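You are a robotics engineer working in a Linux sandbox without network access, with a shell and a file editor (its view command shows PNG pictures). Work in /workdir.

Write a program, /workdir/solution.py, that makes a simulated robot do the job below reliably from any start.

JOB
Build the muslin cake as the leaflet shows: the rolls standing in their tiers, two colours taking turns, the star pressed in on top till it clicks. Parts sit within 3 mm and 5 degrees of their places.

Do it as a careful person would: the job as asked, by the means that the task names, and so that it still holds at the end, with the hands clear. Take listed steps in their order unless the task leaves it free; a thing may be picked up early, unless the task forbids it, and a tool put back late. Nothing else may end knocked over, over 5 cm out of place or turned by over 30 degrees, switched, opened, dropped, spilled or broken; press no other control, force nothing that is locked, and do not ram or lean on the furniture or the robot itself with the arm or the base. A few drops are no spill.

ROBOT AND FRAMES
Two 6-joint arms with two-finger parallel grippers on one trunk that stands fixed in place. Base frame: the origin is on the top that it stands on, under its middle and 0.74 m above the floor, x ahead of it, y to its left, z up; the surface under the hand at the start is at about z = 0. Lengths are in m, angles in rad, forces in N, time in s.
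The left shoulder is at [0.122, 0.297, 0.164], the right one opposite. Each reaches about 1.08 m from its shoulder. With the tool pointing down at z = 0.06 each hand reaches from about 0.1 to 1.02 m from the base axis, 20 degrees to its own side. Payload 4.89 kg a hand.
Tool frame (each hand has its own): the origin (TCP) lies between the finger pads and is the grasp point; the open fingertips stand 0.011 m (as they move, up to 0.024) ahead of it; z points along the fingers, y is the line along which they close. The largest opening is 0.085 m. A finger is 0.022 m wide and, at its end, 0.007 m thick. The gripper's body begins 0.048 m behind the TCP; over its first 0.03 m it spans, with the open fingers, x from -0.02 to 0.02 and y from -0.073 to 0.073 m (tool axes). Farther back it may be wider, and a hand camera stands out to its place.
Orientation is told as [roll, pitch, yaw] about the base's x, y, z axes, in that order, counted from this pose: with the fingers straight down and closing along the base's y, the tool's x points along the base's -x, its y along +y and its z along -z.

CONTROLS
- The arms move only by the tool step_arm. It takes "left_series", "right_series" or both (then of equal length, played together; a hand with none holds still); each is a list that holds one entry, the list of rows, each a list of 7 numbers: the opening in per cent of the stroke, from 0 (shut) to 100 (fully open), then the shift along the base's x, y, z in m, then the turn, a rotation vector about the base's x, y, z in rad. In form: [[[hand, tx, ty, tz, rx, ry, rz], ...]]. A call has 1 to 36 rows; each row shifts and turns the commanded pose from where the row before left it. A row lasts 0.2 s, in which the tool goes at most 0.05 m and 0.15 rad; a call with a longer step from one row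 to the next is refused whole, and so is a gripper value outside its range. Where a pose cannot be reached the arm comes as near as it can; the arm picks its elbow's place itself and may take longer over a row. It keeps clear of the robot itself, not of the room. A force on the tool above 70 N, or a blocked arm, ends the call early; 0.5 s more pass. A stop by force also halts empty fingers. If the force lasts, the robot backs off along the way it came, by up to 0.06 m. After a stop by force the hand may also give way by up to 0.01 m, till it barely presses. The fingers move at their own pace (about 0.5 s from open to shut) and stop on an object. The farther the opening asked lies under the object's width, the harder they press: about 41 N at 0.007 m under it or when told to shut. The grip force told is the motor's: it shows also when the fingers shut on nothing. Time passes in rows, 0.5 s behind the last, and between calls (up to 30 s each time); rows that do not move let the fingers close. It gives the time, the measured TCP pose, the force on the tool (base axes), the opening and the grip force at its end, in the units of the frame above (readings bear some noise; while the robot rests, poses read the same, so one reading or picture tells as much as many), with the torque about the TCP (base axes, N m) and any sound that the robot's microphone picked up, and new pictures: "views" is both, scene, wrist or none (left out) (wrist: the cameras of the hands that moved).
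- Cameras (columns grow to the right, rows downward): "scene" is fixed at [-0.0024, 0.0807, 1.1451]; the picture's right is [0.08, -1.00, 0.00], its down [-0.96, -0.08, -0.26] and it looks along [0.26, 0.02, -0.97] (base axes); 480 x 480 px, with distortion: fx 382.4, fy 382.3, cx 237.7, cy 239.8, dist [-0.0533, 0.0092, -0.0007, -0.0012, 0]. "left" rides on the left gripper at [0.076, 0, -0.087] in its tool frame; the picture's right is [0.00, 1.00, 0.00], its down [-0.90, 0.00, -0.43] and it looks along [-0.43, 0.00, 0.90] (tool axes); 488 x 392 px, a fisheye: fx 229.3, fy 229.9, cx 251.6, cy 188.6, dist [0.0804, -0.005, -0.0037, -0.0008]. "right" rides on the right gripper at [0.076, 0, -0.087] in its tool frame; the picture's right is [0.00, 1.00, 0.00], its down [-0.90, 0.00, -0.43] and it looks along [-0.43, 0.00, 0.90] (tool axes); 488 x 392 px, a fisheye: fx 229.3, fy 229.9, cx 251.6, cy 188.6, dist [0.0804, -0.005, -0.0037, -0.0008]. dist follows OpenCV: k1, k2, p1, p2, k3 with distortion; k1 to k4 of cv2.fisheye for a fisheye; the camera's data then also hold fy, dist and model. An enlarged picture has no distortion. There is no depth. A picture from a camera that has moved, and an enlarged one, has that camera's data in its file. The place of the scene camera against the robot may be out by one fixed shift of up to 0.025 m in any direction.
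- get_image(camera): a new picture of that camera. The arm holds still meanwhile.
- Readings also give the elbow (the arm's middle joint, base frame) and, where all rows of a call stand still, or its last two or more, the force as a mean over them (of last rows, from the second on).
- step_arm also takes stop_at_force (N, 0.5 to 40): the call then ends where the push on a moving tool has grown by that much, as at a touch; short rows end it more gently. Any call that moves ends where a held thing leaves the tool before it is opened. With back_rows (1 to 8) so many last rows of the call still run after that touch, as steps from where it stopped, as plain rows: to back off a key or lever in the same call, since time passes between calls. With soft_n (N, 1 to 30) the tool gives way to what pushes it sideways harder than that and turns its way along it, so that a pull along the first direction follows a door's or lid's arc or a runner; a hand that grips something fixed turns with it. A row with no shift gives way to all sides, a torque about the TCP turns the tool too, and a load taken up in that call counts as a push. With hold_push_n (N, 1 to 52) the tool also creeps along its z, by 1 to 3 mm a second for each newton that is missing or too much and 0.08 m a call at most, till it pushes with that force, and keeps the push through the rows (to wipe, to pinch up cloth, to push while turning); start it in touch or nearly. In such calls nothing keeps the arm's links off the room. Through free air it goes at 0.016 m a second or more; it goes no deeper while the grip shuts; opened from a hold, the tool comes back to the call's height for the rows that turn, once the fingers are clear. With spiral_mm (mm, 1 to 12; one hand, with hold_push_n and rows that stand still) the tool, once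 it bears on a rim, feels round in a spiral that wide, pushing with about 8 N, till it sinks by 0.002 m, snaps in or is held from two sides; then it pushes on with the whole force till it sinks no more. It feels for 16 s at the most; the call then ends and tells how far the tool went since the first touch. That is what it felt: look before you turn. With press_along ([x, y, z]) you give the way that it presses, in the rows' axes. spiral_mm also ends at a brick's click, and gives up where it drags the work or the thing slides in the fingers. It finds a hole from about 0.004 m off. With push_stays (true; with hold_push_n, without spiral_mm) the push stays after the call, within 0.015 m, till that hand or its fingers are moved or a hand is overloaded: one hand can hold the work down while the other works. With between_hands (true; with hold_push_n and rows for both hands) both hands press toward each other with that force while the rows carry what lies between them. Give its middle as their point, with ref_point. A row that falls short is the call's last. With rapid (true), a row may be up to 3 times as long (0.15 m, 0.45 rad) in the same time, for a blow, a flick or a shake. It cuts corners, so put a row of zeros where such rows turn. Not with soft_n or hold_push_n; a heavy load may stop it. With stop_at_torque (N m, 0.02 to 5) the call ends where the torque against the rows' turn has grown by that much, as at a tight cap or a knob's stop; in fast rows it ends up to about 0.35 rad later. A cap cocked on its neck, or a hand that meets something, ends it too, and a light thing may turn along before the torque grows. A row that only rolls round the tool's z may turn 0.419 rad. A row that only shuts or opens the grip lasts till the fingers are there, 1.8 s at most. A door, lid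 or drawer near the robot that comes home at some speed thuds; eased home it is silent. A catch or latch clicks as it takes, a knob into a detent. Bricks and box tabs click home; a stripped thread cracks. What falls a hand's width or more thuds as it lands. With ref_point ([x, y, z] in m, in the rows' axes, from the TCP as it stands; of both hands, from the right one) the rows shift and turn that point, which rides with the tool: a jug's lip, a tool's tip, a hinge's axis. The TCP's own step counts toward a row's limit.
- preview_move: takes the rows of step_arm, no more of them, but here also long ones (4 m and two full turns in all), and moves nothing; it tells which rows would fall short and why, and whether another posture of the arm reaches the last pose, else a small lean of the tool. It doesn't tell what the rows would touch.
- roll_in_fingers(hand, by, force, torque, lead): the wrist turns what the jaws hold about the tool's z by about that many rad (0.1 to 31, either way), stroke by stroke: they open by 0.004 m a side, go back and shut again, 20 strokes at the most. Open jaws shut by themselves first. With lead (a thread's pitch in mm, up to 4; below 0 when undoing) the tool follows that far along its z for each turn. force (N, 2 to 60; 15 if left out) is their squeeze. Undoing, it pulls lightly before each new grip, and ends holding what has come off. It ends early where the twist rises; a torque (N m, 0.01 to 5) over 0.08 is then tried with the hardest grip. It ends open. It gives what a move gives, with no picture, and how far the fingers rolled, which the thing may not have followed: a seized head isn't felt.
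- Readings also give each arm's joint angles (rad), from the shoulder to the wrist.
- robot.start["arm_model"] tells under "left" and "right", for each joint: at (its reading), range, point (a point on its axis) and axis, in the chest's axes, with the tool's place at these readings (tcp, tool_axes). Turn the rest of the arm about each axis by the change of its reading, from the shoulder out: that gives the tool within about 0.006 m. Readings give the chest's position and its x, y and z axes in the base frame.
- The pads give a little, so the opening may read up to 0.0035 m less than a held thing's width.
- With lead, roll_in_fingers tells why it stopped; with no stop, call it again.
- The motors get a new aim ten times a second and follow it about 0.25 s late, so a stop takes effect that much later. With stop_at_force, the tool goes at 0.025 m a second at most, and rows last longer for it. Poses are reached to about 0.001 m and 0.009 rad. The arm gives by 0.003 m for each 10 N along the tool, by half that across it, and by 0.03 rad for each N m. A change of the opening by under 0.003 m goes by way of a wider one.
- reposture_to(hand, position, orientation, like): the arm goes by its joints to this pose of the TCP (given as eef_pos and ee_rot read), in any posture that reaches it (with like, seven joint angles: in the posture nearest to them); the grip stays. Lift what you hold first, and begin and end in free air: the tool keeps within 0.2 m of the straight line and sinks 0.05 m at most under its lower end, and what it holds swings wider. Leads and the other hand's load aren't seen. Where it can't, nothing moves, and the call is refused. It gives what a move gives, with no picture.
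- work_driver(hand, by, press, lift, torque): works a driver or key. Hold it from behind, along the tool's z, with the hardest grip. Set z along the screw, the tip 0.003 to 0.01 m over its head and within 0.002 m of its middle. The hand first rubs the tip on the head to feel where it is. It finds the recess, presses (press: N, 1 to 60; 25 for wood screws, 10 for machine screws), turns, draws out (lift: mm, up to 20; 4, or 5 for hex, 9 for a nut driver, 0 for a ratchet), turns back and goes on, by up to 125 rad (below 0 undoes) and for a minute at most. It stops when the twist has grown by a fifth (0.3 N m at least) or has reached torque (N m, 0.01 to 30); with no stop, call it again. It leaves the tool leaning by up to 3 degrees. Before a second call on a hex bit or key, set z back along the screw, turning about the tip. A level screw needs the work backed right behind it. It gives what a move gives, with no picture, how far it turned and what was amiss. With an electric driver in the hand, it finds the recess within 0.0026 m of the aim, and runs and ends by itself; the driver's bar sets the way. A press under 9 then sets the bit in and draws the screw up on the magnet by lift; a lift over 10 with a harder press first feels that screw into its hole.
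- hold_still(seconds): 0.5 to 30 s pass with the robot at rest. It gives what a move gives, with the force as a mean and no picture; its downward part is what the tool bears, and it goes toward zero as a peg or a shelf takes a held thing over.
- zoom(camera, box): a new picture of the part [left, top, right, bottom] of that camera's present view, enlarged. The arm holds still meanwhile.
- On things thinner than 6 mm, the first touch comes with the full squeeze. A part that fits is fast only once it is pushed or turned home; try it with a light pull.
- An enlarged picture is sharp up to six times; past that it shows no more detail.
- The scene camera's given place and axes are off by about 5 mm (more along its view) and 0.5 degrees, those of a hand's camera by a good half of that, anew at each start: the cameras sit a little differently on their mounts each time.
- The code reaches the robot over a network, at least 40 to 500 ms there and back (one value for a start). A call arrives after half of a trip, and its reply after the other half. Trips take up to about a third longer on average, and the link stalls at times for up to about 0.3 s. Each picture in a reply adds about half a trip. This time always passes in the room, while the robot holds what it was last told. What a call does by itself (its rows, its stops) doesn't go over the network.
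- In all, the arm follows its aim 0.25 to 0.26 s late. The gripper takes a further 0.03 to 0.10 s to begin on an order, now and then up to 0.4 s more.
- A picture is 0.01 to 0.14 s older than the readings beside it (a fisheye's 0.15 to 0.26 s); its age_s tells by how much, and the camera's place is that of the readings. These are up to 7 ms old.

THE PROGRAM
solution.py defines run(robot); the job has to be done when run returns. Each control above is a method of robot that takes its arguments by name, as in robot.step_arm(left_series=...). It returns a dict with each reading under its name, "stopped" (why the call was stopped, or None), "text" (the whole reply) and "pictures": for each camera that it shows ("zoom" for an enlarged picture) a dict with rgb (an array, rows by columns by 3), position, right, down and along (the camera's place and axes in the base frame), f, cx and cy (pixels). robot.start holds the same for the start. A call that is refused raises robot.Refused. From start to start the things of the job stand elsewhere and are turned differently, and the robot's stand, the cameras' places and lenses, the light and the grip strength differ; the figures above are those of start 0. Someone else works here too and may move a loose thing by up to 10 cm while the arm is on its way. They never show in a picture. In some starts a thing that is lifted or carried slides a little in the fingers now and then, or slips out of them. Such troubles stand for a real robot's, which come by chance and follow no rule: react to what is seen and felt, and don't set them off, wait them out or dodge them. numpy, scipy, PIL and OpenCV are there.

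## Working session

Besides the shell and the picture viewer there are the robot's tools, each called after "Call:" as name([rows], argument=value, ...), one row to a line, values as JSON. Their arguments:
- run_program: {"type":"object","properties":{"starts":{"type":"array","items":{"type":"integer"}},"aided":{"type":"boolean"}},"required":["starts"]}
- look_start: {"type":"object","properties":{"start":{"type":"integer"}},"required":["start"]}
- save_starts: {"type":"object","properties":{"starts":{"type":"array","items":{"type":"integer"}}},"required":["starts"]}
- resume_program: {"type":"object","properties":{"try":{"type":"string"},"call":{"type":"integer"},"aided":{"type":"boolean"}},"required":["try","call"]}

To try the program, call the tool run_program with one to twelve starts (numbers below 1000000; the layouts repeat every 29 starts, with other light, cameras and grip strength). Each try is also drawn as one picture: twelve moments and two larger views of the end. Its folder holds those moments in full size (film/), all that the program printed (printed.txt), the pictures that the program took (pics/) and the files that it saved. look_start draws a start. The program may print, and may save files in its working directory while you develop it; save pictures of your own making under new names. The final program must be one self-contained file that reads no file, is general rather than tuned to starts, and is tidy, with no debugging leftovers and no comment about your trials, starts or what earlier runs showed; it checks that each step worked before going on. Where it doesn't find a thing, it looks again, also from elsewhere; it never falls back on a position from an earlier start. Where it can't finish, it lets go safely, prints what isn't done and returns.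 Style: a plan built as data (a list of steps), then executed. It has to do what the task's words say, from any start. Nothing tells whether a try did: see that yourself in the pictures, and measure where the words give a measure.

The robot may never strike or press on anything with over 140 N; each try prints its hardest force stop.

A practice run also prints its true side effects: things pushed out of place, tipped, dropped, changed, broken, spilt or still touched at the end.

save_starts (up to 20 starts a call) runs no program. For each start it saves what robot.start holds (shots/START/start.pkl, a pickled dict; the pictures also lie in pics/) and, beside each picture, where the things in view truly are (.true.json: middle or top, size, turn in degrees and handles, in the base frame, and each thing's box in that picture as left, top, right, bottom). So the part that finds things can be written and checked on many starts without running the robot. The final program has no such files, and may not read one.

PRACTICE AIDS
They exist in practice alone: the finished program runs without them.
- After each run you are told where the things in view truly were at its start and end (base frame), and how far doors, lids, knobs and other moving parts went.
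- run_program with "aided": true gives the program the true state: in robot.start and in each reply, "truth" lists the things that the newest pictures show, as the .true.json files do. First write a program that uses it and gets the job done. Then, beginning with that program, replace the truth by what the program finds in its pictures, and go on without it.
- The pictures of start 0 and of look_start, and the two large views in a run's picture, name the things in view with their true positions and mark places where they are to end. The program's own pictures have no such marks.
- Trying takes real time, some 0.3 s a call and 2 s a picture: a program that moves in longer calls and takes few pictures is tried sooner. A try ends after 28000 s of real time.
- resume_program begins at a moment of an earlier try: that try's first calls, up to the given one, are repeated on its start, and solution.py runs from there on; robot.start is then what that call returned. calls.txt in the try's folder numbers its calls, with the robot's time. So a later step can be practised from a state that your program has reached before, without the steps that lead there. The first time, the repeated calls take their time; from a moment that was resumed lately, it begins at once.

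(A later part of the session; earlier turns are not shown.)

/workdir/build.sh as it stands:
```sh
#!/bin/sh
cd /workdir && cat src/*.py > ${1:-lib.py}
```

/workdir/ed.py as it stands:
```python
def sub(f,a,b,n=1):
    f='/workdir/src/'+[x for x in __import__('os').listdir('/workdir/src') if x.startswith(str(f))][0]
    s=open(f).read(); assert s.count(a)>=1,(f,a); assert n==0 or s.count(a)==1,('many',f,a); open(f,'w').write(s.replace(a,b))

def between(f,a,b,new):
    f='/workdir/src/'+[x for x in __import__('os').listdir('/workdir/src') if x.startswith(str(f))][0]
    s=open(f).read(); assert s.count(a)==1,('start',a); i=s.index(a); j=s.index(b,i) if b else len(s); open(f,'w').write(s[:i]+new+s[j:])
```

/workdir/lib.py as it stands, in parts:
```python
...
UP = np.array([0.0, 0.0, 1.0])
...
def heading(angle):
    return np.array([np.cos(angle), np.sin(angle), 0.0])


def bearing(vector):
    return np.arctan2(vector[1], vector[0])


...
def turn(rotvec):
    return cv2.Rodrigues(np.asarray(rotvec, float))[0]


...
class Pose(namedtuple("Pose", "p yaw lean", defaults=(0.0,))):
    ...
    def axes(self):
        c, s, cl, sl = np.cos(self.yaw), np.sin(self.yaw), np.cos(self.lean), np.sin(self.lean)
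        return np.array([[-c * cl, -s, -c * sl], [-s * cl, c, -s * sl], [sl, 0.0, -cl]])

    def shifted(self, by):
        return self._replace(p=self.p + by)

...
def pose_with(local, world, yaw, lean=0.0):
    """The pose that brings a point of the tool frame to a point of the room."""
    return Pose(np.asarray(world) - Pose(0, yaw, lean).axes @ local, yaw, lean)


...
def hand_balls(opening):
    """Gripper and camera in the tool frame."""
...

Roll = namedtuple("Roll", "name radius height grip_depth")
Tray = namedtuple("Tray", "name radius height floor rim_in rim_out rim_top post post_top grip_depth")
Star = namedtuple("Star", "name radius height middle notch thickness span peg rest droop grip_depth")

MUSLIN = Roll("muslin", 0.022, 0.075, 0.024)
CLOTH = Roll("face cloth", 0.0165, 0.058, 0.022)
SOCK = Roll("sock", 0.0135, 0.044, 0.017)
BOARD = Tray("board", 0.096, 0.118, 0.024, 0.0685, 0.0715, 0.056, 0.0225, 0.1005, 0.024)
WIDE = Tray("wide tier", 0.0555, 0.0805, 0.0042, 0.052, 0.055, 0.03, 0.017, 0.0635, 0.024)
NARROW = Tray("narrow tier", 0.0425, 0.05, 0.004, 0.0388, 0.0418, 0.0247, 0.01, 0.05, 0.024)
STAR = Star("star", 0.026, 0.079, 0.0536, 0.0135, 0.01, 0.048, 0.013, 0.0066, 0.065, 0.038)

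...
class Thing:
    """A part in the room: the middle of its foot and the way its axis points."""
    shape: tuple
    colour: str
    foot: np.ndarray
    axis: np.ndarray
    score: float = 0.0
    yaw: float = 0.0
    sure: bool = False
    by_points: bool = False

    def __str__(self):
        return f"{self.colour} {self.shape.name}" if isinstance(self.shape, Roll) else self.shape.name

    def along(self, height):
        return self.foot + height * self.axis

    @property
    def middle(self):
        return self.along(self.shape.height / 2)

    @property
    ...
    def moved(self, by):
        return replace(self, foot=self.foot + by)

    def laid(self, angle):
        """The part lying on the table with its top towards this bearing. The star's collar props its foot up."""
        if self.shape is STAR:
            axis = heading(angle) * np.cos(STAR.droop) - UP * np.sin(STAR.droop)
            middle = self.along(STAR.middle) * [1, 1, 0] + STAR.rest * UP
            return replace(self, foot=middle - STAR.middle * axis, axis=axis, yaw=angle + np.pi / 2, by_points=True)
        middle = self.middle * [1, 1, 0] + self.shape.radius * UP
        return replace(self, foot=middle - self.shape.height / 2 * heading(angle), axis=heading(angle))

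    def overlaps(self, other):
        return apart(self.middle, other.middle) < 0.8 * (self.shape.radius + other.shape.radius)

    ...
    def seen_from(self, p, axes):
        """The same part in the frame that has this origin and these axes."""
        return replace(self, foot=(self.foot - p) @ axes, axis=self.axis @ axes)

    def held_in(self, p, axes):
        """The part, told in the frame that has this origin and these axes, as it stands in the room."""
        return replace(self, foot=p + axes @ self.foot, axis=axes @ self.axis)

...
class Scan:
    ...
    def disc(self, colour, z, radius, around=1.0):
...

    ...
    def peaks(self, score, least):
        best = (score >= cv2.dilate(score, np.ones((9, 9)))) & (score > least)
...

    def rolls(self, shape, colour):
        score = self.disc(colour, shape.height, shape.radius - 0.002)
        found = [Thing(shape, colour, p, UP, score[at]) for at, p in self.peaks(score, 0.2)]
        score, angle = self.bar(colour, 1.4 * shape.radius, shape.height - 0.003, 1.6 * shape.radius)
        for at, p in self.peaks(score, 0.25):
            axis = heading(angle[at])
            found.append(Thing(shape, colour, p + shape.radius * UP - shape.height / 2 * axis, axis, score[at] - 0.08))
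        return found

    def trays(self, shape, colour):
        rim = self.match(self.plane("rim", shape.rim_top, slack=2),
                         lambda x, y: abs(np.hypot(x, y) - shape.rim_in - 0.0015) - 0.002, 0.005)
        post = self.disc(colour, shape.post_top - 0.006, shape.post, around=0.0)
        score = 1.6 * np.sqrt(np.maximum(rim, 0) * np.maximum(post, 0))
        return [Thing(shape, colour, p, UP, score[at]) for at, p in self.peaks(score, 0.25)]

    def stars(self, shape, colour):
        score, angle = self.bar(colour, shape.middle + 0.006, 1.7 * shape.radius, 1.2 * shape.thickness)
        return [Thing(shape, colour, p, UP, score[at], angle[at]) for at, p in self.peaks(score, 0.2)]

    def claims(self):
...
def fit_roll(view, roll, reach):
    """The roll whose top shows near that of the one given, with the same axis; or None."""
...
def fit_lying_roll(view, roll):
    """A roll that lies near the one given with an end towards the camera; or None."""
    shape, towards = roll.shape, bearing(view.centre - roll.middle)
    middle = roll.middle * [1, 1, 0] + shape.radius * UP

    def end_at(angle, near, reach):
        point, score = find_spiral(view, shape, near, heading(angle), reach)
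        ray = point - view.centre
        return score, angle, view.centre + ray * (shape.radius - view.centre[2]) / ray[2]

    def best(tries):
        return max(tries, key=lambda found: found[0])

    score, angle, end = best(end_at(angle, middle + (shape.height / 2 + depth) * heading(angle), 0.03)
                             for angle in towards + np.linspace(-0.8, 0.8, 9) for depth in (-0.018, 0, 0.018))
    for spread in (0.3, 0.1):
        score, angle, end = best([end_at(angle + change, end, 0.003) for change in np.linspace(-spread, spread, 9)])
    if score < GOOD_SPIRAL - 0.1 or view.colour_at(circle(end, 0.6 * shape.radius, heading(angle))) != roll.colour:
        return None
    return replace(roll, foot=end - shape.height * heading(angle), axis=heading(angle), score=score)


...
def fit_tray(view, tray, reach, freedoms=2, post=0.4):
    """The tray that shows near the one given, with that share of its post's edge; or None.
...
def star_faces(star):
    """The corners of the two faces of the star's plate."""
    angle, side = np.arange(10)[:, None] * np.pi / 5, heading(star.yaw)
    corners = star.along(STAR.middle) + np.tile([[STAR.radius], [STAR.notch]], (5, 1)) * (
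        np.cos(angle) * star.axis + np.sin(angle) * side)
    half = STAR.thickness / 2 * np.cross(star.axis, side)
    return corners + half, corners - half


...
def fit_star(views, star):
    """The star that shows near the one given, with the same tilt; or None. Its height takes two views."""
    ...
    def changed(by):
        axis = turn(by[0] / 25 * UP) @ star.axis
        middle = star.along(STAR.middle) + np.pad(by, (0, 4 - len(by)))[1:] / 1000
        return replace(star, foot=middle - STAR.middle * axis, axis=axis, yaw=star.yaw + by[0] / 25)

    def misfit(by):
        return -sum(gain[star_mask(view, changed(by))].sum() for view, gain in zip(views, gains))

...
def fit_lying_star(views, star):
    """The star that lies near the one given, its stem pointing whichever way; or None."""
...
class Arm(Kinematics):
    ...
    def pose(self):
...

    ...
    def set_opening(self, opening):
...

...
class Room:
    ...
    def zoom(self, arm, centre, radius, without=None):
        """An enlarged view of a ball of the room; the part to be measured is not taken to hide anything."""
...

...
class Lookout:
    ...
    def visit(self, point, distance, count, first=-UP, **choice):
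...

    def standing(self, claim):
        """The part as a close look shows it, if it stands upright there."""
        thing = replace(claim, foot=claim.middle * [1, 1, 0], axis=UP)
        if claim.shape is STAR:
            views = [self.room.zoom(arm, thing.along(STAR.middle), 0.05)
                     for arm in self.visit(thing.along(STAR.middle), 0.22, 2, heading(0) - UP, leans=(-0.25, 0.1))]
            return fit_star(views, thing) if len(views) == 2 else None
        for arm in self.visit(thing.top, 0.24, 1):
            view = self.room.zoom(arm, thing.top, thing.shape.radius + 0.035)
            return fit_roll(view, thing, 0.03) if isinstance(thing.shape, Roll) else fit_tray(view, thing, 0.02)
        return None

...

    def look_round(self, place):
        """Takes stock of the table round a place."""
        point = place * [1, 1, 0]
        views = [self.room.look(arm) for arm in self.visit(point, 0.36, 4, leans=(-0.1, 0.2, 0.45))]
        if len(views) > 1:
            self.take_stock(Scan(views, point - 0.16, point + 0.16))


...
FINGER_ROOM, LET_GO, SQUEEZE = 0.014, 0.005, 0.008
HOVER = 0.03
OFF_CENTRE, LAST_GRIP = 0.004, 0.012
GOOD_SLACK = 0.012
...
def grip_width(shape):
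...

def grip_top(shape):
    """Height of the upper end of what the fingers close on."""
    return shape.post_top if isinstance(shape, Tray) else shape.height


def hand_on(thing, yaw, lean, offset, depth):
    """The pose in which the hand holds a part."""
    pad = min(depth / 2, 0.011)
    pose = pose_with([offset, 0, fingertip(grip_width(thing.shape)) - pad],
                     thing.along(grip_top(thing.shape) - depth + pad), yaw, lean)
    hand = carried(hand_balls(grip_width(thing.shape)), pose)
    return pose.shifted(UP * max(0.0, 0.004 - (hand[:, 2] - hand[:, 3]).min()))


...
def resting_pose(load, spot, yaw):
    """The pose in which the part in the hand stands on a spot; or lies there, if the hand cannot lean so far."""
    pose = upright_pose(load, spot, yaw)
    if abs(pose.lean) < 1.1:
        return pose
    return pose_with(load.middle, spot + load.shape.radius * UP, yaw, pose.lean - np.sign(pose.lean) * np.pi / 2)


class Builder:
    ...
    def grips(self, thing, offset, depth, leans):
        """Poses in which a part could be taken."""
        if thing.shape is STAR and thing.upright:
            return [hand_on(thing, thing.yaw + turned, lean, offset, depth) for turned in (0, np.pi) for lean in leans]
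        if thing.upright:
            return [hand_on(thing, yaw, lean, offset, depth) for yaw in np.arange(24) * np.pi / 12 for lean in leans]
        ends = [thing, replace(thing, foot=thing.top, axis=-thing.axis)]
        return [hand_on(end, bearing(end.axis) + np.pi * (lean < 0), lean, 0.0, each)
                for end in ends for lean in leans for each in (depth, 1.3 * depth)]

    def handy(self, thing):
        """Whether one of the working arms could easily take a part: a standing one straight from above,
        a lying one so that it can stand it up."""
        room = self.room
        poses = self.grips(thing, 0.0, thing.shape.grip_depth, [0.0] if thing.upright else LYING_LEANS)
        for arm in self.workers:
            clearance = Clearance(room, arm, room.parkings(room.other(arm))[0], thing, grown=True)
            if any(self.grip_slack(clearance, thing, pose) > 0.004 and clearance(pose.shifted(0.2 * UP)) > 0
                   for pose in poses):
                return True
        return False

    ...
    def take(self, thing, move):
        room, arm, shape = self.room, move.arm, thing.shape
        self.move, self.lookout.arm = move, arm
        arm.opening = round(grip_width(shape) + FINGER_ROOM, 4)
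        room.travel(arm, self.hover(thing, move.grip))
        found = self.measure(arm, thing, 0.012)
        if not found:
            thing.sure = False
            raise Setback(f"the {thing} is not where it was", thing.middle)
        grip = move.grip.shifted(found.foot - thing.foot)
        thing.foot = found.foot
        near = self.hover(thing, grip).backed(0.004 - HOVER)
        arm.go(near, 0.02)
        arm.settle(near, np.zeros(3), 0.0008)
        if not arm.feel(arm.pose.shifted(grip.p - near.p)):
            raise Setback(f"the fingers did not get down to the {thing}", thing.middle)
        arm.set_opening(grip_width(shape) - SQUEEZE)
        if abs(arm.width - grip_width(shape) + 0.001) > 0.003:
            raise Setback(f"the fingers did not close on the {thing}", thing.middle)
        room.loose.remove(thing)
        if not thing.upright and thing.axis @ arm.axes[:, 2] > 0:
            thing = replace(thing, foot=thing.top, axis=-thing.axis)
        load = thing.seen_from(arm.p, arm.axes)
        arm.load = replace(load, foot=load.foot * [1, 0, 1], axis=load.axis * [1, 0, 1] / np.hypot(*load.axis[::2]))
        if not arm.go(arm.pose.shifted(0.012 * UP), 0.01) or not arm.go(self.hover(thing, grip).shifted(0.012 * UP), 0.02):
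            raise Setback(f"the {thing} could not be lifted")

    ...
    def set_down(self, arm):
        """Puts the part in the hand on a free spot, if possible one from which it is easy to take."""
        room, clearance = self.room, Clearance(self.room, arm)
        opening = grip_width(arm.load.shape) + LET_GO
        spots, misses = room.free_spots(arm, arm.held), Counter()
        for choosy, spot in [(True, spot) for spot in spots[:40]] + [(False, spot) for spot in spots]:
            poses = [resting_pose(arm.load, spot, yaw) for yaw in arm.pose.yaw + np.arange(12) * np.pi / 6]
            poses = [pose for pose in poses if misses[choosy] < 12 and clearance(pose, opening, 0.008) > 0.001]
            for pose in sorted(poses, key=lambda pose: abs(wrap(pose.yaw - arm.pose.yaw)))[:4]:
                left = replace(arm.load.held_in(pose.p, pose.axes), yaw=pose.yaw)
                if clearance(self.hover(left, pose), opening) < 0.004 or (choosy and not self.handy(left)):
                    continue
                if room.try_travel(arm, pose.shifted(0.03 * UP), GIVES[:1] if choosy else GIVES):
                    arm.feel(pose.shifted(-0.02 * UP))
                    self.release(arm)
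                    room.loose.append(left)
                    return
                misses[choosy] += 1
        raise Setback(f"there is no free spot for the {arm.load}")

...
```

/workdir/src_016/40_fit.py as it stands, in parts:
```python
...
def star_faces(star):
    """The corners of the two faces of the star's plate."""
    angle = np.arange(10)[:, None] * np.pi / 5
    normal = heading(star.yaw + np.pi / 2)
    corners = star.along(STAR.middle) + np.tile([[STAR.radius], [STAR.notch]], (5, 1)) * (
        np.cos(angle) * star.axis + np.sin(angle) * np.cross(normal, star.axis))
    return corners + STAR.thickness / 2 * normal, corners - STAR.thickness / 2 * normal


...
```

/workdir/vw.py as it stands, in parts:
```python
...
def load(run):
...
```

```bash
cd /workdir && sed -n 330,600p src/80_builder.py; cat src/90_plan.py; cat dev.py; cat x1.py; cat mkx.sh; cat known.py | head -50
```

```text
    def sight_cake(self, arm):
        """Measures the uppermost tray anew and shifts the whole cake with it."""
        tray = self.tray
        view = self.room.zoom(arm, tray.along(tray.shape.post_top), tray.shape.rim_out + 0.008, tray)
        found = fit_tray(view, tray, 0.008)
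        if not found:
            raise Setback("the cake is not where it was", tray.foot)
        self.shift_cake(found)

    def find_cake(self):
        """Looks for the uppermost tray in a wide circle round where it was."""
        tray = self.tray
        for arm in self.lookout.visit(tray.top, 0.33, 3, leans=(0.1, 0.3)):
            view = View(self.room.zoom(arm, tray.top, 0.12 + tray.shape.rim_out).picture, arm.mount, arm.tint)
            shifts = itertools.product(*[np.linspace(-0.09, 0.09, 7)] * 2, [0])
            fits = (fit_tray(view, tray.moved(shift), 0.016) for shift in sorted(shifts, key=np.linalg.norm))
            found = next((fit for fit in fits if fit and fit.score > 0.6), None)
            if found:
                self.shift_cake(found)
                return

    def fetch(self, step):
        """Gets the step's part into a hand that can put it in its seat."""
        for _ in range(RELAYS):
            if not self.holding:
                self.take(*self.choose(step))
            if self.move.seat:
                return
            self.set_down(self.move.arm)
        raise Setback(f"no {step.colour} {step.shape.name} can be brought to the cake")

    def bring(self, step):
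        """Holds the step's part over its place in the cake. Gives the arm and the part's seat."""
        self.fetch(step)
        arm, number = self.move.arm, [seat.yaw for seat in self.seats(step)].index(self.move.seat.yaw)
        self.room.travel(arm, self.approach(arm.load, self.seats(step)[number])[0])
        self.sight_cake(arm)
        self.check_grip(arm)
        seat = self.seats(step)[number]
        if not arm.go(self.approach(arm.load, seat)[1], 0.02):
            raise Setback(f"the {arm.load} cannot be brought over its place")
        return arm, seat

    def check_grip(self, arm):
        """Measures how the part sits in the fingers; it may have slid down in them."""
        held, shape = arm.held, arm.load.shape
        if isinstance(shape, Roll):
            view = self.room.zoom(arm, held.along(shape.height - 0.005), shape.radius + 0.012, arm.load)
            found = fit_shifted_roll(view, held, SLIDES)
        elif isinstance(shape, Tray):
            view = self.room.zoom(arm, held.along(shape.rim_top - 0.005), shape.rim_out + 0.01, arm.load)
            fits = [fit_tray(view, held.moved(slide * held.axis), 0.004, freedoms=3, post=0.0) for slide in SLIDES]
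            found = max(filter(None, fits), key=lambda fit: fit.score, default=None)
        else:
            return
        if not found:
            raise Setback(f"the {held} has shifted in the fingers")
        arm.load = found.seen_from(arm.p, arm.axes)

    @staticmethod
    def lowerings(arm, seat, edge, goal, shifts, tolerance, force=5):
        """Lowers the part in the hand past an edge towards a goal, both told as heights over its seat, and gives
        the height reached. Each further time it is lifted first and tried a little to the side."""
        final = upright_pose(arm.load, seat.foot, seat.yaw)

        def height():
            return arm.held.foot[2] - seat.foot[2]

        for number, shift in enumerate(shifts):
            above = final.shifted(shift + (max(edge, height() * (number > 0)) + 0.003) * UP)
            if above.p[2] > arm.p[2] + 0.002:
                arm.go(arm.pose.at_height(above.p[2]), 0.005)
            if arm.feel(above):
                arm.settle(above, arm.load.foot, tolerance)
            before = np.inf
            while goal + 0.003 < height() < min(before, edge) - 0.002 or before == np.inf:
                before = height()
                arm.slide((goal - before) * UP, force)
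            yield height()

    def lower(self, arm, seat, edge, goal, shifts, tolerance, enough):
        if not any(height < enough for height in self.lowerings(arm, seat, edge, goal, shifts, tolerance)):
            raise Setback(f"the {arm.load} did not go down into its place")

    def leave(self, arm, step):
        """Lets go of the step's part, and counts it to the cake if it shows in its place."""
        self.release(arm)
        part = self.goal(step)
        found = self.measure(arm, part, 0.006)
        if not found or apart(found.foot, part.foot) > IN_PLACE:
            raise Setback(f"the {part} does not show in its place", part.foot)
        self.room.cake.append(part)

    # ---- the steps

    def check_feet(self, step):
        self.lookout.check_feet()

    def find_parts(self, step):
        room = self.room
        self.lookout.survey()
        room.cake = [thing for thing in room.loose if thing.shape is BOARD]
        room.loose = [thing for thing in room.loose if thing.shape is not BOARD]
        if not room.cake:
            raise Setback("the board is not in sight")

    def shortfall(self, phase):
        """By how much the arms lack room, over all steps together, if the rings begin at this bearing."""
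        room, lack, self.phase = self.room, 0.0, phase
        for step in filter(lambda each: each.shape, self.plan):
            lack += max(GOOD_SLACK - max(self.room_for(arm, step, 2) for arm in room.arms), 0.0)
            room.cake.append(self.goal(step))
        del room.cake[1:]
        return lack

    def turn_pattern(self, step):
        """Chooses where round the board the rings begin, so that an arm has room for every part."""
        self.clear_hands()
        lacks = {}
        for phase in np.radians([0, 20, -20, 40, 80, 100, 140, 160, 200, 220, 260, 280]):
            lacks[phase] = self.shortfall(phase - 0.06) + self.shortfall(phase + 0.06)
            if not lacks[phase]:
                break
        self.phase = min(lacks, key=lacks.get)

    def gather(self, step):
        """Where the cake will stand in the way of a shoulder, moves the parts that it would cut off."""
        room = self.room
        if all(np.allclose(room.grown_span(arm), room.span(arm), atol=0.1) for arm in room.arms):
            return
        self.workers = list(filter(self.tops_cake, room.arms))
        for arm in self.holding:
            self.set_down(arm)
        for thing in sorted(room.loose, key=lambda thing: -apart(thing.foot, self.tray.foot)):
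            moves = () if thing.upright and self.handy(thing) else self.moves(self.relay_moves, [thing], step)
            move = next((move for _, move in moves if self.workable(thing, move)), None)
            if move:
                self.take(thing, move)
                self.set_down(move.arm)

    def stand_roll(self, step):
        arm, seat = self.bring(step)
        tray, last = step.tier.tray, step.index == step.tier.count - 1
        angle, _ = self.slot(step.tier, step.index)
        out, onward = heading(angle), heading(angle + np.pi / 2)
        tops, rim = (self.tray.along(z)[2] - seat.foot[2] for z in (tray.post_top + 0.003, tray.rim_top))
        aside = 0.0015 * onward * (step.index > 0 and not last)
        shifts = [aside + (a * out + b * onward) / 1000 for a, b in PAST_POST]
        self.lower(arm, seat, tops, rim + 0.005, shifts, 0.001, rim + 0.01)
        shifts = [a * out / 1000 for a in PAST_RIM]
        self.lower(arm, seat, rim, -0.002 * (not last), shifts, 0.0006, max(rim - 0.008, 0.003))
        self.leave(arm, step)

    def stack_tier(self, step):
        arm, seat = self.bring(step)
        below = self.tray.shape
        self.lower(arm, seat, below.height - below.post_top, -0.002, search_pattern(0.0015), 0.0005, 0.004)
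        self.leave(arm, step)

    def press_star(self, step):
        arm, seat = self.bring(step)
        arm.heard = ""

        def clicked():
            return "snap" in arm.heard or "click" in arm.heard

        heights = self.lowerings(arm, seat, STAR.peg, -0.005, search_pattern(0.001), 0.0005, force=10)
        if not any(clicked() or height < STAR.peg / 2 for height in heights):
            raise Setback("the star did not go into the post")
        for force in (15, 22, 30):
            if not clicked():
                arm.slide(-0.012 * UP, force)
        if not clicked():
            raise Setback("the star did not click")
        self.clicked = True
        self.leave(arm, step)

    def clear_hands(self, step=None):
        for arm in self.room.arms:
            self.room.park(arm)

    # ---- setbacks

    def press_home(self, roll):
        """Presses on a roll with the fingertips; tells whether it stands on the floor of its tray."""
        arm = self.move.arm
        arm.opening = 0.008
        touch = Pose(roll.top + fingertip(arm.opening) * UP, self.move.seat.yaw)
        self.room.make_way(arm, self.move.parking)
        self.room.travel(arm, touch.shifted(HOVER * UP))
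        arm.slide(-(HOVER + 0.003) * UP, 10)
        home = arm.p[2] < touch.p[2] + IN_PLACE
        arm.go(touch.shifted(HOVER * UP), 0.02)
        return home

    def inspect(self, step):
        """Looks from elsewhere whether a part that left the hand over the cake stands in its place after all."""
        room, part, done = self.room, self.goal(step), False
        room.cake.append(part)
        try:
            sights = (self.measure(arm, part, 0.02) for arm in self.lookout.visit(part.top, 0.22, 3))
            found = next(filter(None, sights), None)
            if found and apart(found.foot, part.foot) < 1.5 * IN_PLACE:
                done = self.press_home(found) if step.tier else (self.clicked or step.shape is not STAR)
            elif found:
                room.loose.append(replace(found, sure=True))
        finally:
            if not done:
                room.cake.remove(part)
        return done

    def recover(self, step, place, tries, counted):
        """Gets the hands free of whatever they met and finds out how things stand now.
        Tells whether the step turns out to be done."""
        room = self.room
        for arm in room.arms:
            if arm.p[2] < 0.3:
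                if not arm.load:
                    arm.set_opening(max(arm.opening, arm.width + LET_GO))
                arm.feel(arm.pose.backed(0.06))
        if place is not None and step.shape and apart(place, self.tray.foot) < BOARD.radius + 0.02:
            if self.holding:
                self.find_cake()
            elif self.move and self.move.seat and self.inspect(step):
                return True
        if place is not None:
            self.lookout.look_round(place)
        for arm in self.holding * (tries > 1):
            self.set_down(arm)
        parts = room.loose + [arm.load for arm in self.holding]
        unknown = step.shape and all(part.kind != (step.shape, step.colour) for part in parts)
        if room.cake and (unknown or len(parts) < counted or tries == TRIES - 2):
            self.lookout.survey()
        return False

    def attempt(self, step):
        """Does a step, with a few more tries if it meets setbacks. Tells whether it is done."""
        place, counted = None, len(self.room.loose)
        for tries in range(TRIES):
            try:
                if not (tries and self.recover(step, place, tries, counted)):
                    step.action(self, step)
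                return True
            except (Setback, self.robot.Refused) as trouble:
                print(f"{step.words}: {trouble}")
                place = getattr(trouble, "place", None)
        return False

    def let_go(self):
        """Sets down what is in the hands, if need be straight below, and takes them clear."""
        for arm in self.holding:
            with suppress(Setback, self.robot.Refused):
                self.set_down(arm)
        with suppress(Setback, self.robot.Refused):
            for arm in self.holding:
                arm.feel(arm.pose.at_height(0.02))
                self.release(arm)
            self.clear_hands()


# ------------------------------------------------------------------ the plan

TRIES = 6

Tier = namedtuple("Tier", "tray roll ring count colours")
Step = namedtuple("Step", "words action shape colour tier index", defaults=(None,) * 4)

TIERS = [Tier(BOARD, MUSLIN, 0.0454, 6, ("blue", "white")),
         Tier(WIDE, CLOTH, 0.0344, 6, ("yellow", "green")),
         Tier(NARROW, SOCK, 0.0243, 5, ("pink",))]


def make_plan():
    plan = [Step("look round the arms' feet", Builder.check_feet),
            Step("find the board and the parts", Builder.find_parts),
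            Step("choose where the rings begin", Builder.turn_pattern),
            Step("move the parts that the cake would cut off", Builder.gather)]
    for tier in TIERS:
        if tier.tray is not BOARD:
            plan.append(Step(f"put the {tier.tray.name} on the peg", Builder.stack_tier, tier.tray, "wood"))
        for index, colour in zip(range(tier.count), itertools.cycle(tier.colours)):
            plan.append(Step(f"stand {tier.roll.name} {index + 1} ({colour}) in the {tier.tray.name}",
                             Builder.stand_roll, tier.roll, colour, tier, index))
    return plan + [Step("press the star in", Builder.press_star, STAR, "gold"),
                   Step("take the hands clear", Builder.clear_hands)]


def run(robot):
    plan = make_plan()
    builder = Builder(robot, plan)
    for number, step in enumerate(plan):
        if not builder.attempt(step):
            builder.let_go()
            print("Not done: " + "; ".join(left.words for left in plan[number:]))
            return
    print("The cake is built.")


# ---- development wrapper
import time, pickle, traceback
LOG=open('log.txt','w'); T0=time.process_time()
def log(*a,**k): print(*a,file=LOG,flush=True,**k)
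def mm(v): return np.round(np.asarray(v,float)*1e3,1).tolist()
def show(x):
    if isinstance(x,Thing): return f"<{x} {mm(x.foot)} ax{np.round(np.degrees(x.axis[:2]),1).tolist()} s{x.score:.2f}>"
    if isinstance(x,Pose): return f"P({mm(x.p)},{x.yaw:.2f},{x.lean:.2f})"
    if isinstance(x,Move): return f"M({x.merit*1e3:.1f},{x.arm.name},park{mm(x.parking.p)},{show(x.grip)},{x.seat and (round(float(x.seat.yaw),2),x.seat.offset)})"
    if isinstance(x,(tuple,list)): return '('+', '.join(show(y) for y in x[:25])+')'
    if isinstance(x,np.ndarray): return str(mm(x))
    return str(x)[:60]
TRUTH=[[],None]
def true(t):
    if not isinstance(t,Thing) or not TRUTH[0]: return ''
    x=min(TRUTH[0],key=lambda x:np.linalg.norm(x['centre']-t.middle)+5*abs(x['size'][2]-t.shape.height)*0)
    d=t.middle-x['centre']; A=TRUTH[1]
    return f"T{mm(d)} cam{mm([d@heading(A),d@heading(A+np.pi/2)])} tilt {x['tilt']} yaw {x['yaw']}"+(f" {x['name']} {x['size']}" if t.shape is STAR or np.linalg.norm(d)>.01 else '')
def trace(owner,name,args=()):
    f=owner[name] if isinstance(owner,dict) else getattr(owner,name)
    def g(*a,**k):
        t=time.process_time(); r=f(*a,**k); log(' ',name,*[show(a[i]) for i in args],'->',show(r),'%.1fs'%(time.process_time()-t),true(r or a[1]) if args else ''); return r
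    if isinstance(owner,dict): owner[name]=g
    else: setattr(owner,name,g)
for n in ('fit_shifted_roll','fit_roll','fit_tray','fit_star','fit_lying_roll','fit_mount'): trace(globals(),n,(1,))
trace(Builder,'choose')
_follow=Arm.follow
def follow(self,poses,**o):
    try: return _follow(self,poses,**o)
    finally:
        g=poses[-1]; r=self.reply
        log('    mv',NCALL[0],self.name[0],len(poses),show(g),'err',mm(self.p-g.p),np.round(turn_between(g.axes,self.axes)*1e3).astype(int).tolist(),'F',np.round(self.force,1).tolist(),'w',mm(self.width),*o,r['stopped'] or '',{k:v for k,v in r.items() if not k.startswith(('left','right','chest')) and k not in('text','pictures','stopped','clock','truth')} or '', r['text'].replace('\n',' | ') if 'spiral_mm' in o else '')
Arm.follow=follow
_attempt=Builder.attempt
def attempt(self,step):
    log('==',step.words,'clock',self.room.arms[0].reply.get('clock'),self.room.arms[1].reply.get('clock'),'cpu %.0f'%(time.process_time()-T0),'wall %.0f'%(time.time()-W0))
    r=_attempt(self,step)
    if step.action is Builder.turn_pattern: log('phase',self.phase)
    if step.shape is None: log('loose',*[show(t) for t in self.room.loose+self.room.cake],sep='\n   '); log('leaflets',self.room.leaflets,len(self.room.clutter))
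    return r
Builder.attempt=attempt
_init=Setback.__init__
def init(self,*a): _init(self,*a); log('!! SETBACK',a)
Setback.__init__=init
PICS=[]
_view=Room.view
def view(self,arm,picture,without=None):
    v=_view(self,arm,picture,without); log('    pic',NCALL[0],arm.name,'zoom' if not v.fisheye else 'wide')
    PICS.append(dict(call=NCALL[0],arm=arm.name,pic=dict(picture,rgb=cv2.imencode('.png',picture['rgb'])[1]),mount=arm.mount,tint=arm.tint,robot=v.robot,parts=[(t.shape.name,t.colour,t.foot,t.axis) for t in v.parts],p=arm.p,axes=arm.axes,load=arm.load and (arm.load.shape.name,arm.load.colour,arm.load.foot,arm.load.axis),truth=TRUTH[0]))
    return v
Room.view=view
NCALL=[0]
class Counting:
    def __init__(self,r): self.r=r
    def __getattr__(self,n):
        f=getattr(self.r,n)
        if n in('start','Refused'): return f
        def g(**k):
            NCALL[0]+=1; r=f(**k)
            if r.get('truth') is not None and r.get('pictures'): TRUTH[:]=[r['truth'] if isinstance(r['truth'],list) else r['truth']['things'],bearing(list(r['pictures'].values())[0]['along'])]
            if n=='preview_move' and 'short' in r['text']: log('    preview',r['text'][-230:])
            return r
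        return g
_run=run
def run(robot):
    global W0; W0=time.time()
    try: _run(Counting(robot))
    except BaseException: log(traceback.format_exc()); print(traceback.format_exc()[-600:])
    import resource
    log('end cpu %.0f'%(time.process_time()-T0),'wall %.0f'%(time.time()-W0),'maxrss MB',resource.getrusage(resource.RUSAGE_SELF).ru_maxrss//1024)
    pickle.dump(PICS,open('views.pkl','wb'))
def run(robot):
    plan=make_plan(); B=Builder(robot,plan); R=B.room
    three=abs(robot.start['left_eef_pos'][0]-.33)<.01 and abs(robot.start['left_eef_pos'][1]-.34)<.01
    B.attempt(plan[0]); log('spans',[(a.facing_in(a.pose),R.span(a)) for a in R.arms])
    if not three: return
    R.loose=[]; preset(B,DATA[3]); a=R.arms[0]
    for o in (1.6,1.8,-1.0,1.6): R.try_travel(a,a.station(o,.3 if o!=1.6 else .42,.33 if o!=1.6 else .42))
    R.park(R.arms[1]); p=np.array([.135,.27,.005])
    for arm in B.lookout.visit(p,.3,2): R.look(arm)
    for arm in B.lookout.visit(p,.24,4):
        R.zoom(arm,p,.075); log('truth',TRUTH[0])
#!/bin/sh
# mkx.sh x.py start:run ... -> solution.py = lib + experiment + dev wrapper
cd /workdir && ./build.sh && x=$1 && shift && python3 - "$x" "$@" <<'P'
import sys,known
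d='{'+','.join(a.split(':')[0]+':'+known.src(a.split(':')[1]) for a in sys.argv[2:])+'}'
open('solution.py','w').write(open('lib.py').read()+known.PRE+'DATA='+d+'\n'+open(sys.argv[1]).read()+open('dev.py').read())
P
# known.py RUN -> python source that presets what the survey of that run found
import sys,re,numpy as np,vw
def src(run):
    D=vw.load(run); m={d['arm']:(d['mount'].tolist(),np.array(d['tint'],float).tolist()) for d in D}
    t=open(f'/workdir/runs/{run}/log.txt').read()
    for n,g in zip(('left','right'),[g for g,e in re.findall(r'fit_mount.*-> \((\[.*?\]), ([0-9.inf]+)',t) if float(e)<.8]): m[n]=((np.array(eval(g))/1e3).tolist(),m[n][1])
    t=t[t.index('== find'):]; t=t[t.index('\nloose'):]; t=t[:t.index('\n==')] if '\n==' in t else t
    L=[(n,eval(p)) for n,p in re.findall(r'<([a-z ]+) (\[.*?\]) ax',t)]
    lf=[[float(x) for x in g.split(',')] for g in re.findall(r'array\(\[(.*?)\]\)',t)]
    return repr((m,L,lf))
PRE='''
def preset(B,data):
    m,L,lf=data; R=B.room
    for a in R.arms: a.mount,a.tint=map(np.array,m[a.name])
    for n,p in L:
        shape,colour=[(s,c) for s,c,_ in KIT if n in (s.name,c+' '+s.name)][0]
        (R.cake if shape is BOARD else R.loose).append(Thing(shape,colour,np.array(p)/1000,UP,1.,sure=True))
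    R.leaflets=[np.array(x) for x in lf]; R.wall=max(x[0] for x in lf)+.19
def near(R,x,y): return min(R.loose,key=lambda t:apart(t.foot,(x,y)))
'''
```

```bash
cd /workdir && cp -r src src_018 && grep -n "\.yaw\b\|yaw=" src/15_parts.py src/30_scan.py src/40_fit.py src/70_lookout.py src/80_builder.py | grep -v "pose.yaw\|seat.yaw" ; grep -n "grip_width\|by_points\|STAR.middle" src/*.py; cat ed.py; cat t_lys.py; cat vw.py
```

```text
src/15_parts.py:64:            return replace(self, foot=middle - STAR.middle * axis, axis=axis, yaw=angle + np.pi / 2, by_points=True)
src/40_fit.py:168:    angle, side = np.arange(10)[:, None] * np.pi / 5, heading(star.yaw)
src/40_fit.py:192:        return replace(star, foot=middle - STAR.middle * axis, axis=axis, yaw=star.yaw + by[0] / 25)
src/80_builder.py:104:        return Thing(step.shape, step.colour, foot, UP, yaw=self.phase + np.pi / 2)
src/80_builder.py:144:            return [hand_on(thing, thing.yaw + turned, lean, offset, depth) for turned in (0, np.pi) for lean in leans]
src/15_parts.py:32:    by_points: bool = False
src/15_parts.py:63:            middle = self.along(STAR.middle) * [1, 1, 0] + STAR.rest * UP
src/15_parts.py:64:            return replace(self, foot=middle - STAR.middle * axis, axis=axis, yaw=angle + np.pi / 2, by_points=True)
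src/40_fit.py:169:    corners = star.along(STAR.middle) + np.tile([[STAR.radius], [STAR.notch]], (5, 1)) * (
src/40_fit.py:191:        middle = star.along(STAR.middle) + np.pad(by, (0, 4 - len(by)))[1:] / 1000
src/40_fit.py:192:        return replace(star, foot=middle - STAR.middle * axis, axis=axis, yaw=star.yaw + by[0] / 25)
src/70_lookout.py:194:            views = [self.room.zoom(arm, thing.along(STAR.middle), 0.05)
src/70_lookout.py:195:                     for arm in self.visit(thing.along(STAR.middle), 0.22, 2, heading(0) - UP, leans=(-0.25, 0.1))]
src/80_builder.py:23:def grip_width(shape):
src/80_builder.py:35:    pose = pose_with([offset, 0, fingertip(grip_width(thing.shape)) - pad],
src/80_builder.py:37:    hand = carried(hand_balls(grip_width(thing.shape)), pose)
src/80_builder.py:123:        opening = grip_width(thing.shape) + LET_GO
src/80_builder.py:135:        opening = grip_width(thing.shape) + FINGER_ROOM
src/80_builder.py:261:            found = fit_star([self.room.zoom(arm, thing.along(STAR.middle), 0.045, thing)], thing)
src/80_builder.py:270:        arm.opening = round(grip_width(shape) + FINGER_ROOM, 4)
src/80_builder.py:283:        arm.set_opening(grip_width(shape) - SQUEEZE)
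src/80_builder.py:284:        if abs(arm.width - grip_width(shape) + 0.001) > 0.003:
src/80_builder.py:297:        arm.set_opening(grip_width(thing.shape) + LET_GO)
src/80_builder.py:306:        opening = grip_width(arm.load.shape) + LET_GO
def sub(f,a,b,n=1):
    f='/workdir/src/'+[x for x in __import__('os').listdir('/workdir/src') if x.startswith(str(f))][0]
    s=open(f).read(); assert s.count(a)>=1,(f,a); assert n==0 or s.count(a)==1,('many',f,a); open(f,'w').write(s.replace(a,b))

def between(f,a,b,new):
    f='/workdir/src/'+[x for x in __import__('os').listdir('/workdir/src') if x.startswith(str(f))][0]
    s=open(f).read(); assert s.count(a)==1,('start',a); i=s.index(a); j=s.index(b,i) if b else len(s); open(f,'w').write(s[:i]+new+s[j:])
import vw,time,re
from lib import *
def V(d): return View(d['pic'],d['mount'],d['tint'],d['robot'])
def sh(t): return t and (np.round(t.along(STAR.middle)*1e3,1).tolist(),round(float(np.degrees(bearing(t.axis))),1),round(float(np.degrees(t.yaw)),1),round(float(t.score),2))
D=vw.load('018_start3')[-4:]; W=[V(d) for d in D]
g=Thing(STAR,'gold',np.array([.085,.235,0]),UP)
for v in W:
    m=v.likeness('gold')>.5; u=np.argwhere(m).mean(0)[::-1]; ray=v.axes@np.r_[(u-v.middle)/v.focal,1]; print(np.round(v.centre+ray*(.01-v.centre[2])/ray[2],3))
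    p=v.centre+ray*(.01-v.centre[2])/ray[2]
g=Thing(STAR,'gold',p*[1,1,0],UP)
for idx in ([0,1,2,3],[2,3],[1,2],[0,2],[2],[3],[1]):
    t=time.time(); print(idx,sh(fit_lying_star([W[i] for i in idx],g)),'standing',sh(fit_star([W[i] for i in idx],g)),'%.1f'%(time.time()-t))
import pickle,sys,numpy as np,cv2
def load(run):
    D=pickle.load(open(f'/workdir/runs/{run}/views.pkl','rb'))
    for d in D: d['pic']['rgb']=cv2.imdecode(d['pic']['rgb'],1)
    return D
if __name__=='__main__':
    D={d['call']:d for d in load(sys.argv[1])}; ims=[]
    for c in sys.argv[3:]:
        im=D[int(c)]['pic']['rgb'][:,:,::-1].copy(); im=cv2.copyMakeBorder(im,0,488-im.shape[0],0,0,0); cv2.putText(im,c,(5,25),0,.8,(0,0,255),2); ims.append(im)
    n=min(4,len(ims)); ims+=[ims[0]*0]*(-len(ims)%n); o=np.vstack([np.hstack(ims[i:i+n]) for i in range(0,len(ims),n)]); s=float(sys.argv[2])
    cv2.imwrite('/workdir/pics/a.png',cv2.resize(o,None,fx=s,fy=s,interpolation=cv2.INTER_AREA))
```

```bash
cd /workdir && cat > e1.py <<'E'
from ed import sub, between
# parts
between(15,'Roll = namedtuple','BOARD = Tray','''Roll = namedtuple("Roll", "name radius height grip_depth")
Tray = namedtuple("Tray", "name radius height floor rim_in rim_out rim_top post post_top grip_depth")
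Star = namedtuple("Star", "name radius height middle notch thickness span peg rest droop grip_depth point_depth")

MUSLIN = Roll("muslin", 0.022, 0.075, 0.024)
CLOTH = Roll("face cloth", 0.0165, 0.058, 0.022)
SOCK = Roll("sock", 0.0135, 0.044, 0.017)
''')
sub(15,'0.0066, 0.065, 0.038)','0.0066, 0.065, 0.038, 0.0284)')
sub(15,'''    """A part in the room: the middle of its foot and the way its axis points."""''','''    """A part in the room: the middle of its foot, the way its axis points and, of the star, the way its plate runs."""''')
sub(15,'''    yaw: float = 0.0
    sure: bool = False
    by_points: bool = False
''','''    side: tuple = (1.0, 0.0, 0.0)
    sure: bool = False
''')
sub(15,'''        return self.along(self.shape.height / 2)
''','''        return self.along(STAR.middle if self.shape is STAR else self.shape.height / 2)
''')
between(15,'        if self.shape is STAR:\n            axis','    def overlaps','''        rest, droop = (STAR.rest, STAR.droop) if self.shape is STAR else (self.shape.radius, 0.0)
        laid = replace(self, axis=heading(angle) * np.cos(droop) - UP * np.sin(droop), side=heading(angle + np.pi / 2))
        return laid.moved(self.middle * [1, 1, 0] + rest * UP - laid.middle)

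    def stood(self):
        """The part standing on the table where it is."""
        return replace(self, foot=self.middle * [1, 1, 0], axis=UP)

''')
sub(15,'axis=self.axis @ axes)','axis=self.axis @ axes, side=self.side @ axes)')
sub(15,'axis=axes @ self.axis)','axis=axes @ self.axis, side=axes @ self.side)')
# scan
between(30,'        for at, p in self.peaks(score, 0.25):\n            axis = heading','    def trays','''        return found + [Thing(shape, colour, p, UP, score[at] - 0.08).laid(angle[at])
                        for at, p in self.peaks(score, 0.25)]

''')
sub(30,'''        return [Thing(shape, colour, p, UP, score[at], angle[at]) for at, p in self.peaks(score, 0.2)]
''','''        found = [Thing(shape, colour, p, UP, score[at], heading(angle[at])) for at, p in self.peaks(score, 0.2)]
        score = self.disc(colour, shape.thickness, shape.notch + 0.002)
        return found + [Thing(shape, colour, p, UP, score[at] - 0.08).laid(0.0) for at, p in self.peaks(score, 0.25)]
''')
# fit
between(40,'    angle, side = np.arange(10)','    return corners + half','''    angle = np.arange(10)[:, None] * np.pi / 5
    corners = star.middle + np.tile([[STAR.radius], [STAR.notch]], (5, 1)) * (
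        np.cos(angle) * star.axis + np.sin(angle) * star.side)
    half = STAR.thickness / 2 * np.cross(star.axis, star.side)
''')
between(40,'        axis = turn(by[0] / 25 * UP)','    def misfit','''        turned = star.held_in(np.zeros(3), turn(by[0] / 25 * UP))
        return turned.moved(star.middle + np.pad(by, (0, 4 - len(by)))[1:] / 1000 - turned.middle)

''')
sub(40,'''    shape, towards = roll.shape, bearing(view.centre - roll.middle)
    middle = roll.middle * [1, 1, 0] + shape.radius * UP
''','''    shape, middle, towards = roll.shape, roll.laid(0.0).middle, bearing(view.centre - roll.middle)
''')
# lookout
between(70,'    def standing(self, claim)','    def look_round','''    def star_views(self, star):
        visits = self.visit(star.middle, 0.22, 2, heading(0) - UP, leans=(-0.25, 0.1))
        return [self.room.zoom(arm, star.middle, 0.05 if star.upright else 0.07) for arm in visits]

    def standing(self, claim):
        """The part as a close look shows it, if it stands upright there."""
        thing = claim.stood()
        if claim.shape is STAR:
            views = self.star_views(thing)
            return fit_star(views, thing) if len(views) == 2 else None
        for arm in self.visit(thing.top, 0.24, 1):
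            view = self.room.zoom(arm, thing.top, thing.shape.radius + 0.035)
            return fit_roll(view, thing, 0.03) if isinstance(thing.shape, Roll) else fit_tray(view, thing, 0.02)
        return None

    def lying(self, claim):
        """The star as a close look shows it, or the roll as a look at one of its ends does, if it lies there."""
        thing = claim.laid(bearing(claim.axis))
        if claim.shape is STAR:
            views = self.star_views(thing)
            return fit_lying_star(views, thing) if len(views) == 2 else None
        for sight in (thing.axis, -thing.axis, thing.side) if isinstance(claim.shape, Roll) else ():
            for arm in self.visit(thing.middle, 0.25, 1, sight - 0.5 * UP, leans=(-0.6, -0.4)):
                found = fit_lying_roll(self.room.zoom(arm, thing.middle, 0.075), thing)
                if found:
                    return found
        return None

''')
# builder
between(80,'def grip_width(shape)','def grip_top','''def grip_width(thing):
    """The width of what the fingers close on. A lying star is taken by two of its points."""
    if thing.shape is STAR:
        return STAR.thickness if thing.upright else STAR.span
    return 2 * (thing.shape.post if isinstance(thing.shape, Tray) else thing.shape.radius)


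''')
sub(80,'grip_width(thing.shape)) - pad','grip_width(thing)) - pad')
sub(80,'hand_balls(grip_width(thing.shape))','hand_balls(grip_width(thing))')
sub(80,'''    return pose.shifted(UP * max(0.0, 0.004 - (hand[:, 2] - hand[:, 3]).min()))''','''    return pose.shifted(UP * max(0.0, OVER_TABLE - (hand[:, 2] - hand[:, 3]).min()))''')
sub(80,'HOVER = 0.03\n','HOVER, OVER_TABLE = 0.03, 0.004\n')
sub(80,'''    return pose_with(load.middle, spot + load.shape.radius * UP, yaw, pose.lean - np.sign(pose.lean) * np.pi / 2)''',
'''    return pose_with(load.middle, spot + load.laid(0.0).middle[2] * UP, yaw, pose.lean - np.sign(pose.lean) * np.pi / 2)''')
sub(80,'UP, yaw=self.phase + np.pi / 2)','UP, side=heading(self.phase + np.pi / 2))')
sub(80,'opening = grip_width(thing.shape) + LET_GO','opening = grip_width(standing) + LET_GO')
sub(80,'opening = grip_width(thing.shape) + FINGER_ROOM','opening = grip_width(thing) + FINGER_ROOM')
between(80,'        if thing.shape is STAR and thing.upright:','    def handy','''        if thing.upright:
            yaws = bearing(thing.side) + np.array([0, np.pi]) if thing.shape is STAR else np.arange(24) * np.pi / 12
            return [hand_on(thing, yaw, lean, offset, depth) for yaw in yaws for lean in leans]
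        holds = [(thing, STAR.point_depth)] if thing.shape is STAR else list(itertools.product(
            [thing, replace(thing, foot=thing.top, axis=-thing.axis)], [depth, 1.3 * depth]))
        return [hand_on(end, bearing(end.axis) + np.pi * (lean < 0), lean, 0.0, deep)
                for end, deep in holds for lean in leans]

''')
sub(80,'self.room.zoom(arm, thing.along(STAR.middle), 0.045, thing)','self.room.zoom(arm, thing.middle, 0.045, thing)')
sub(80,'''        room, arm, shape = self.room, move.arm, thing.shape
        self.move, self.lookout.arm = move, arm
        arm.opening = round(grip_width(shape) + FINGER_ROOM, 4)''','''        room, arm, width = self.room, move.arm, grip_width(thing)
        self.move, self.lookout.arm = move, arm
        arm.opening = round(width + FINGER_ROOM, 4)''')
sub(80,'''        arm.set_opening(grip_width(shape) - SQUEEZE)
        if abs(arm.width - grip_width(shape) + 0.001) > 0.003:''','''        arm.set_opening(width - SQUEEZE)
        if abs(arm.width - width + 0.001) > 0.003:''')
sub(80,'if not thing.upright and thing.axis @ arm.axes[:, 2] > 0:','if isinstance(thing.shape, Roll) and thing.axis @ arm.axes[:, 2] > 0:')
sub(80,'arm.set_opening(grip_width(thing.shape) + LET_GO)','arm.set_opening(arm.opening + SQUEEZE + LET_GO)')
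sub(80,'opening = grip_width(arm.load.shape) + LET_GO','opening = arm.opening + SQUEEZE + LET_GO')
sub(80,'left = replace(arm.load.held_in(pose.p, pose.axes), yaw=pose.yaw)','left = arm.load.held_in(pose.p, pose.axes)')
E
python3 e1.py && ./build.sh && sed -i 's/np.degrees(t.yaw)/np.degrees(bearing(t.side))/' t_lys.py && python3 t_lys.py; grep -n "yaw" sim.py t_*.py | head
```

```text
[0.196 0.3   0.01 ]
[0.201 0.297 0.01 ]
[0.201 0.302 0.01 ]
[0.198 0.305 0.01 ]
[0, 1, 2, 3] ([203.1, 304.6, 6.7], 26.6, 116.6, 0.9) standing None 3.9
[2, 3] ([203.2, 305.0, 6.7], 27.1, 117.1, 0.91) standing None 1.8
[1, 2] ([203.3, 305.1, 6.3], 26.2, 116.2, 0.9) standing None 1.7
[0, 2] ([202.7, 304.1, 7.6], 26.7, 116.7, 0.89) standing None 1.6
[2] ([203.0, 305.3, 6.6], 27.6, 117.6, 0.9) standing None 0.5
[3] ([203.1, 304.8, 6.6], 27.0, 117.0, 0.94) standing None 0.6
[1] ([203.4, 304.6, 6.6], 25.7, 115.7, 0.91) standing None 0.9
sim.py:29:        if x['tilt']>45: t.axis=heading(np.radians(x['yaw']-90)); t.foot=t.foot+t.shape.radius*UP-t.shape.height/2*t.axis
t_dbg.py:13:def P(p): return f"P({np.round(p.p*1e3).astype(int).tolist()},{p.yaw:.2f},{p.lean:.2f})"
t_dbg.py:18:    print('  things',[(np.round(t.middle[:2],3).tolist(),round(float(t.yaw),2),bool(t.upright)) for t in th])
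t_dbg.py:23:                standing = replace(th[0], foot=seat.foot, axis=UP); pose = hand_on(standing, seat.yaw, 0.0, seat.offset, seat.depth)
t_dbg.py:25:                o.append((round(float(seat.yaw),2),parts(cl,v,op,WIDE_BERTH),parts(cl,e,op,NARROW_BERTH),parts(cl,f,op,-GOOD_SLACK)))
t_dbg.py:29:            D=[m for _,m in B.moves(pl,[t],step)]; print('  ',pl.__name__,len(D),[(m.arm.name,round(float(m.merit)*1e3,1),P(m.grip),m.seat and round(float(m.seat.yaw),2)) for m in D[:3]])
t_m.py:17:    t=time.time(); x=fit_star([V[i] for i in pr],Thing(STAR,'gold',np.array([.153,.13,0]),UP)); print(pr,x and (np.round(x.foot*1e3,2),round(x.yaw,3),round(x.score,2)),round(time.time()-t,1))
t_star2.py:11:for yaw in np.arange(0,3.14,.3):
t_star2.py:12:    star.yaw=yaw; D=B.direct_moves(star,step); M=B.relay_moves(star,step)
t_star2.py:13:    print('%.1f'%yaw,[(m.arm.name,round(m.merit*1e3,1)) for m in D[:1]],[(m.arm.name,round(m.merit*1e3,1),m.grip.lean) for m in M[:2]])
```

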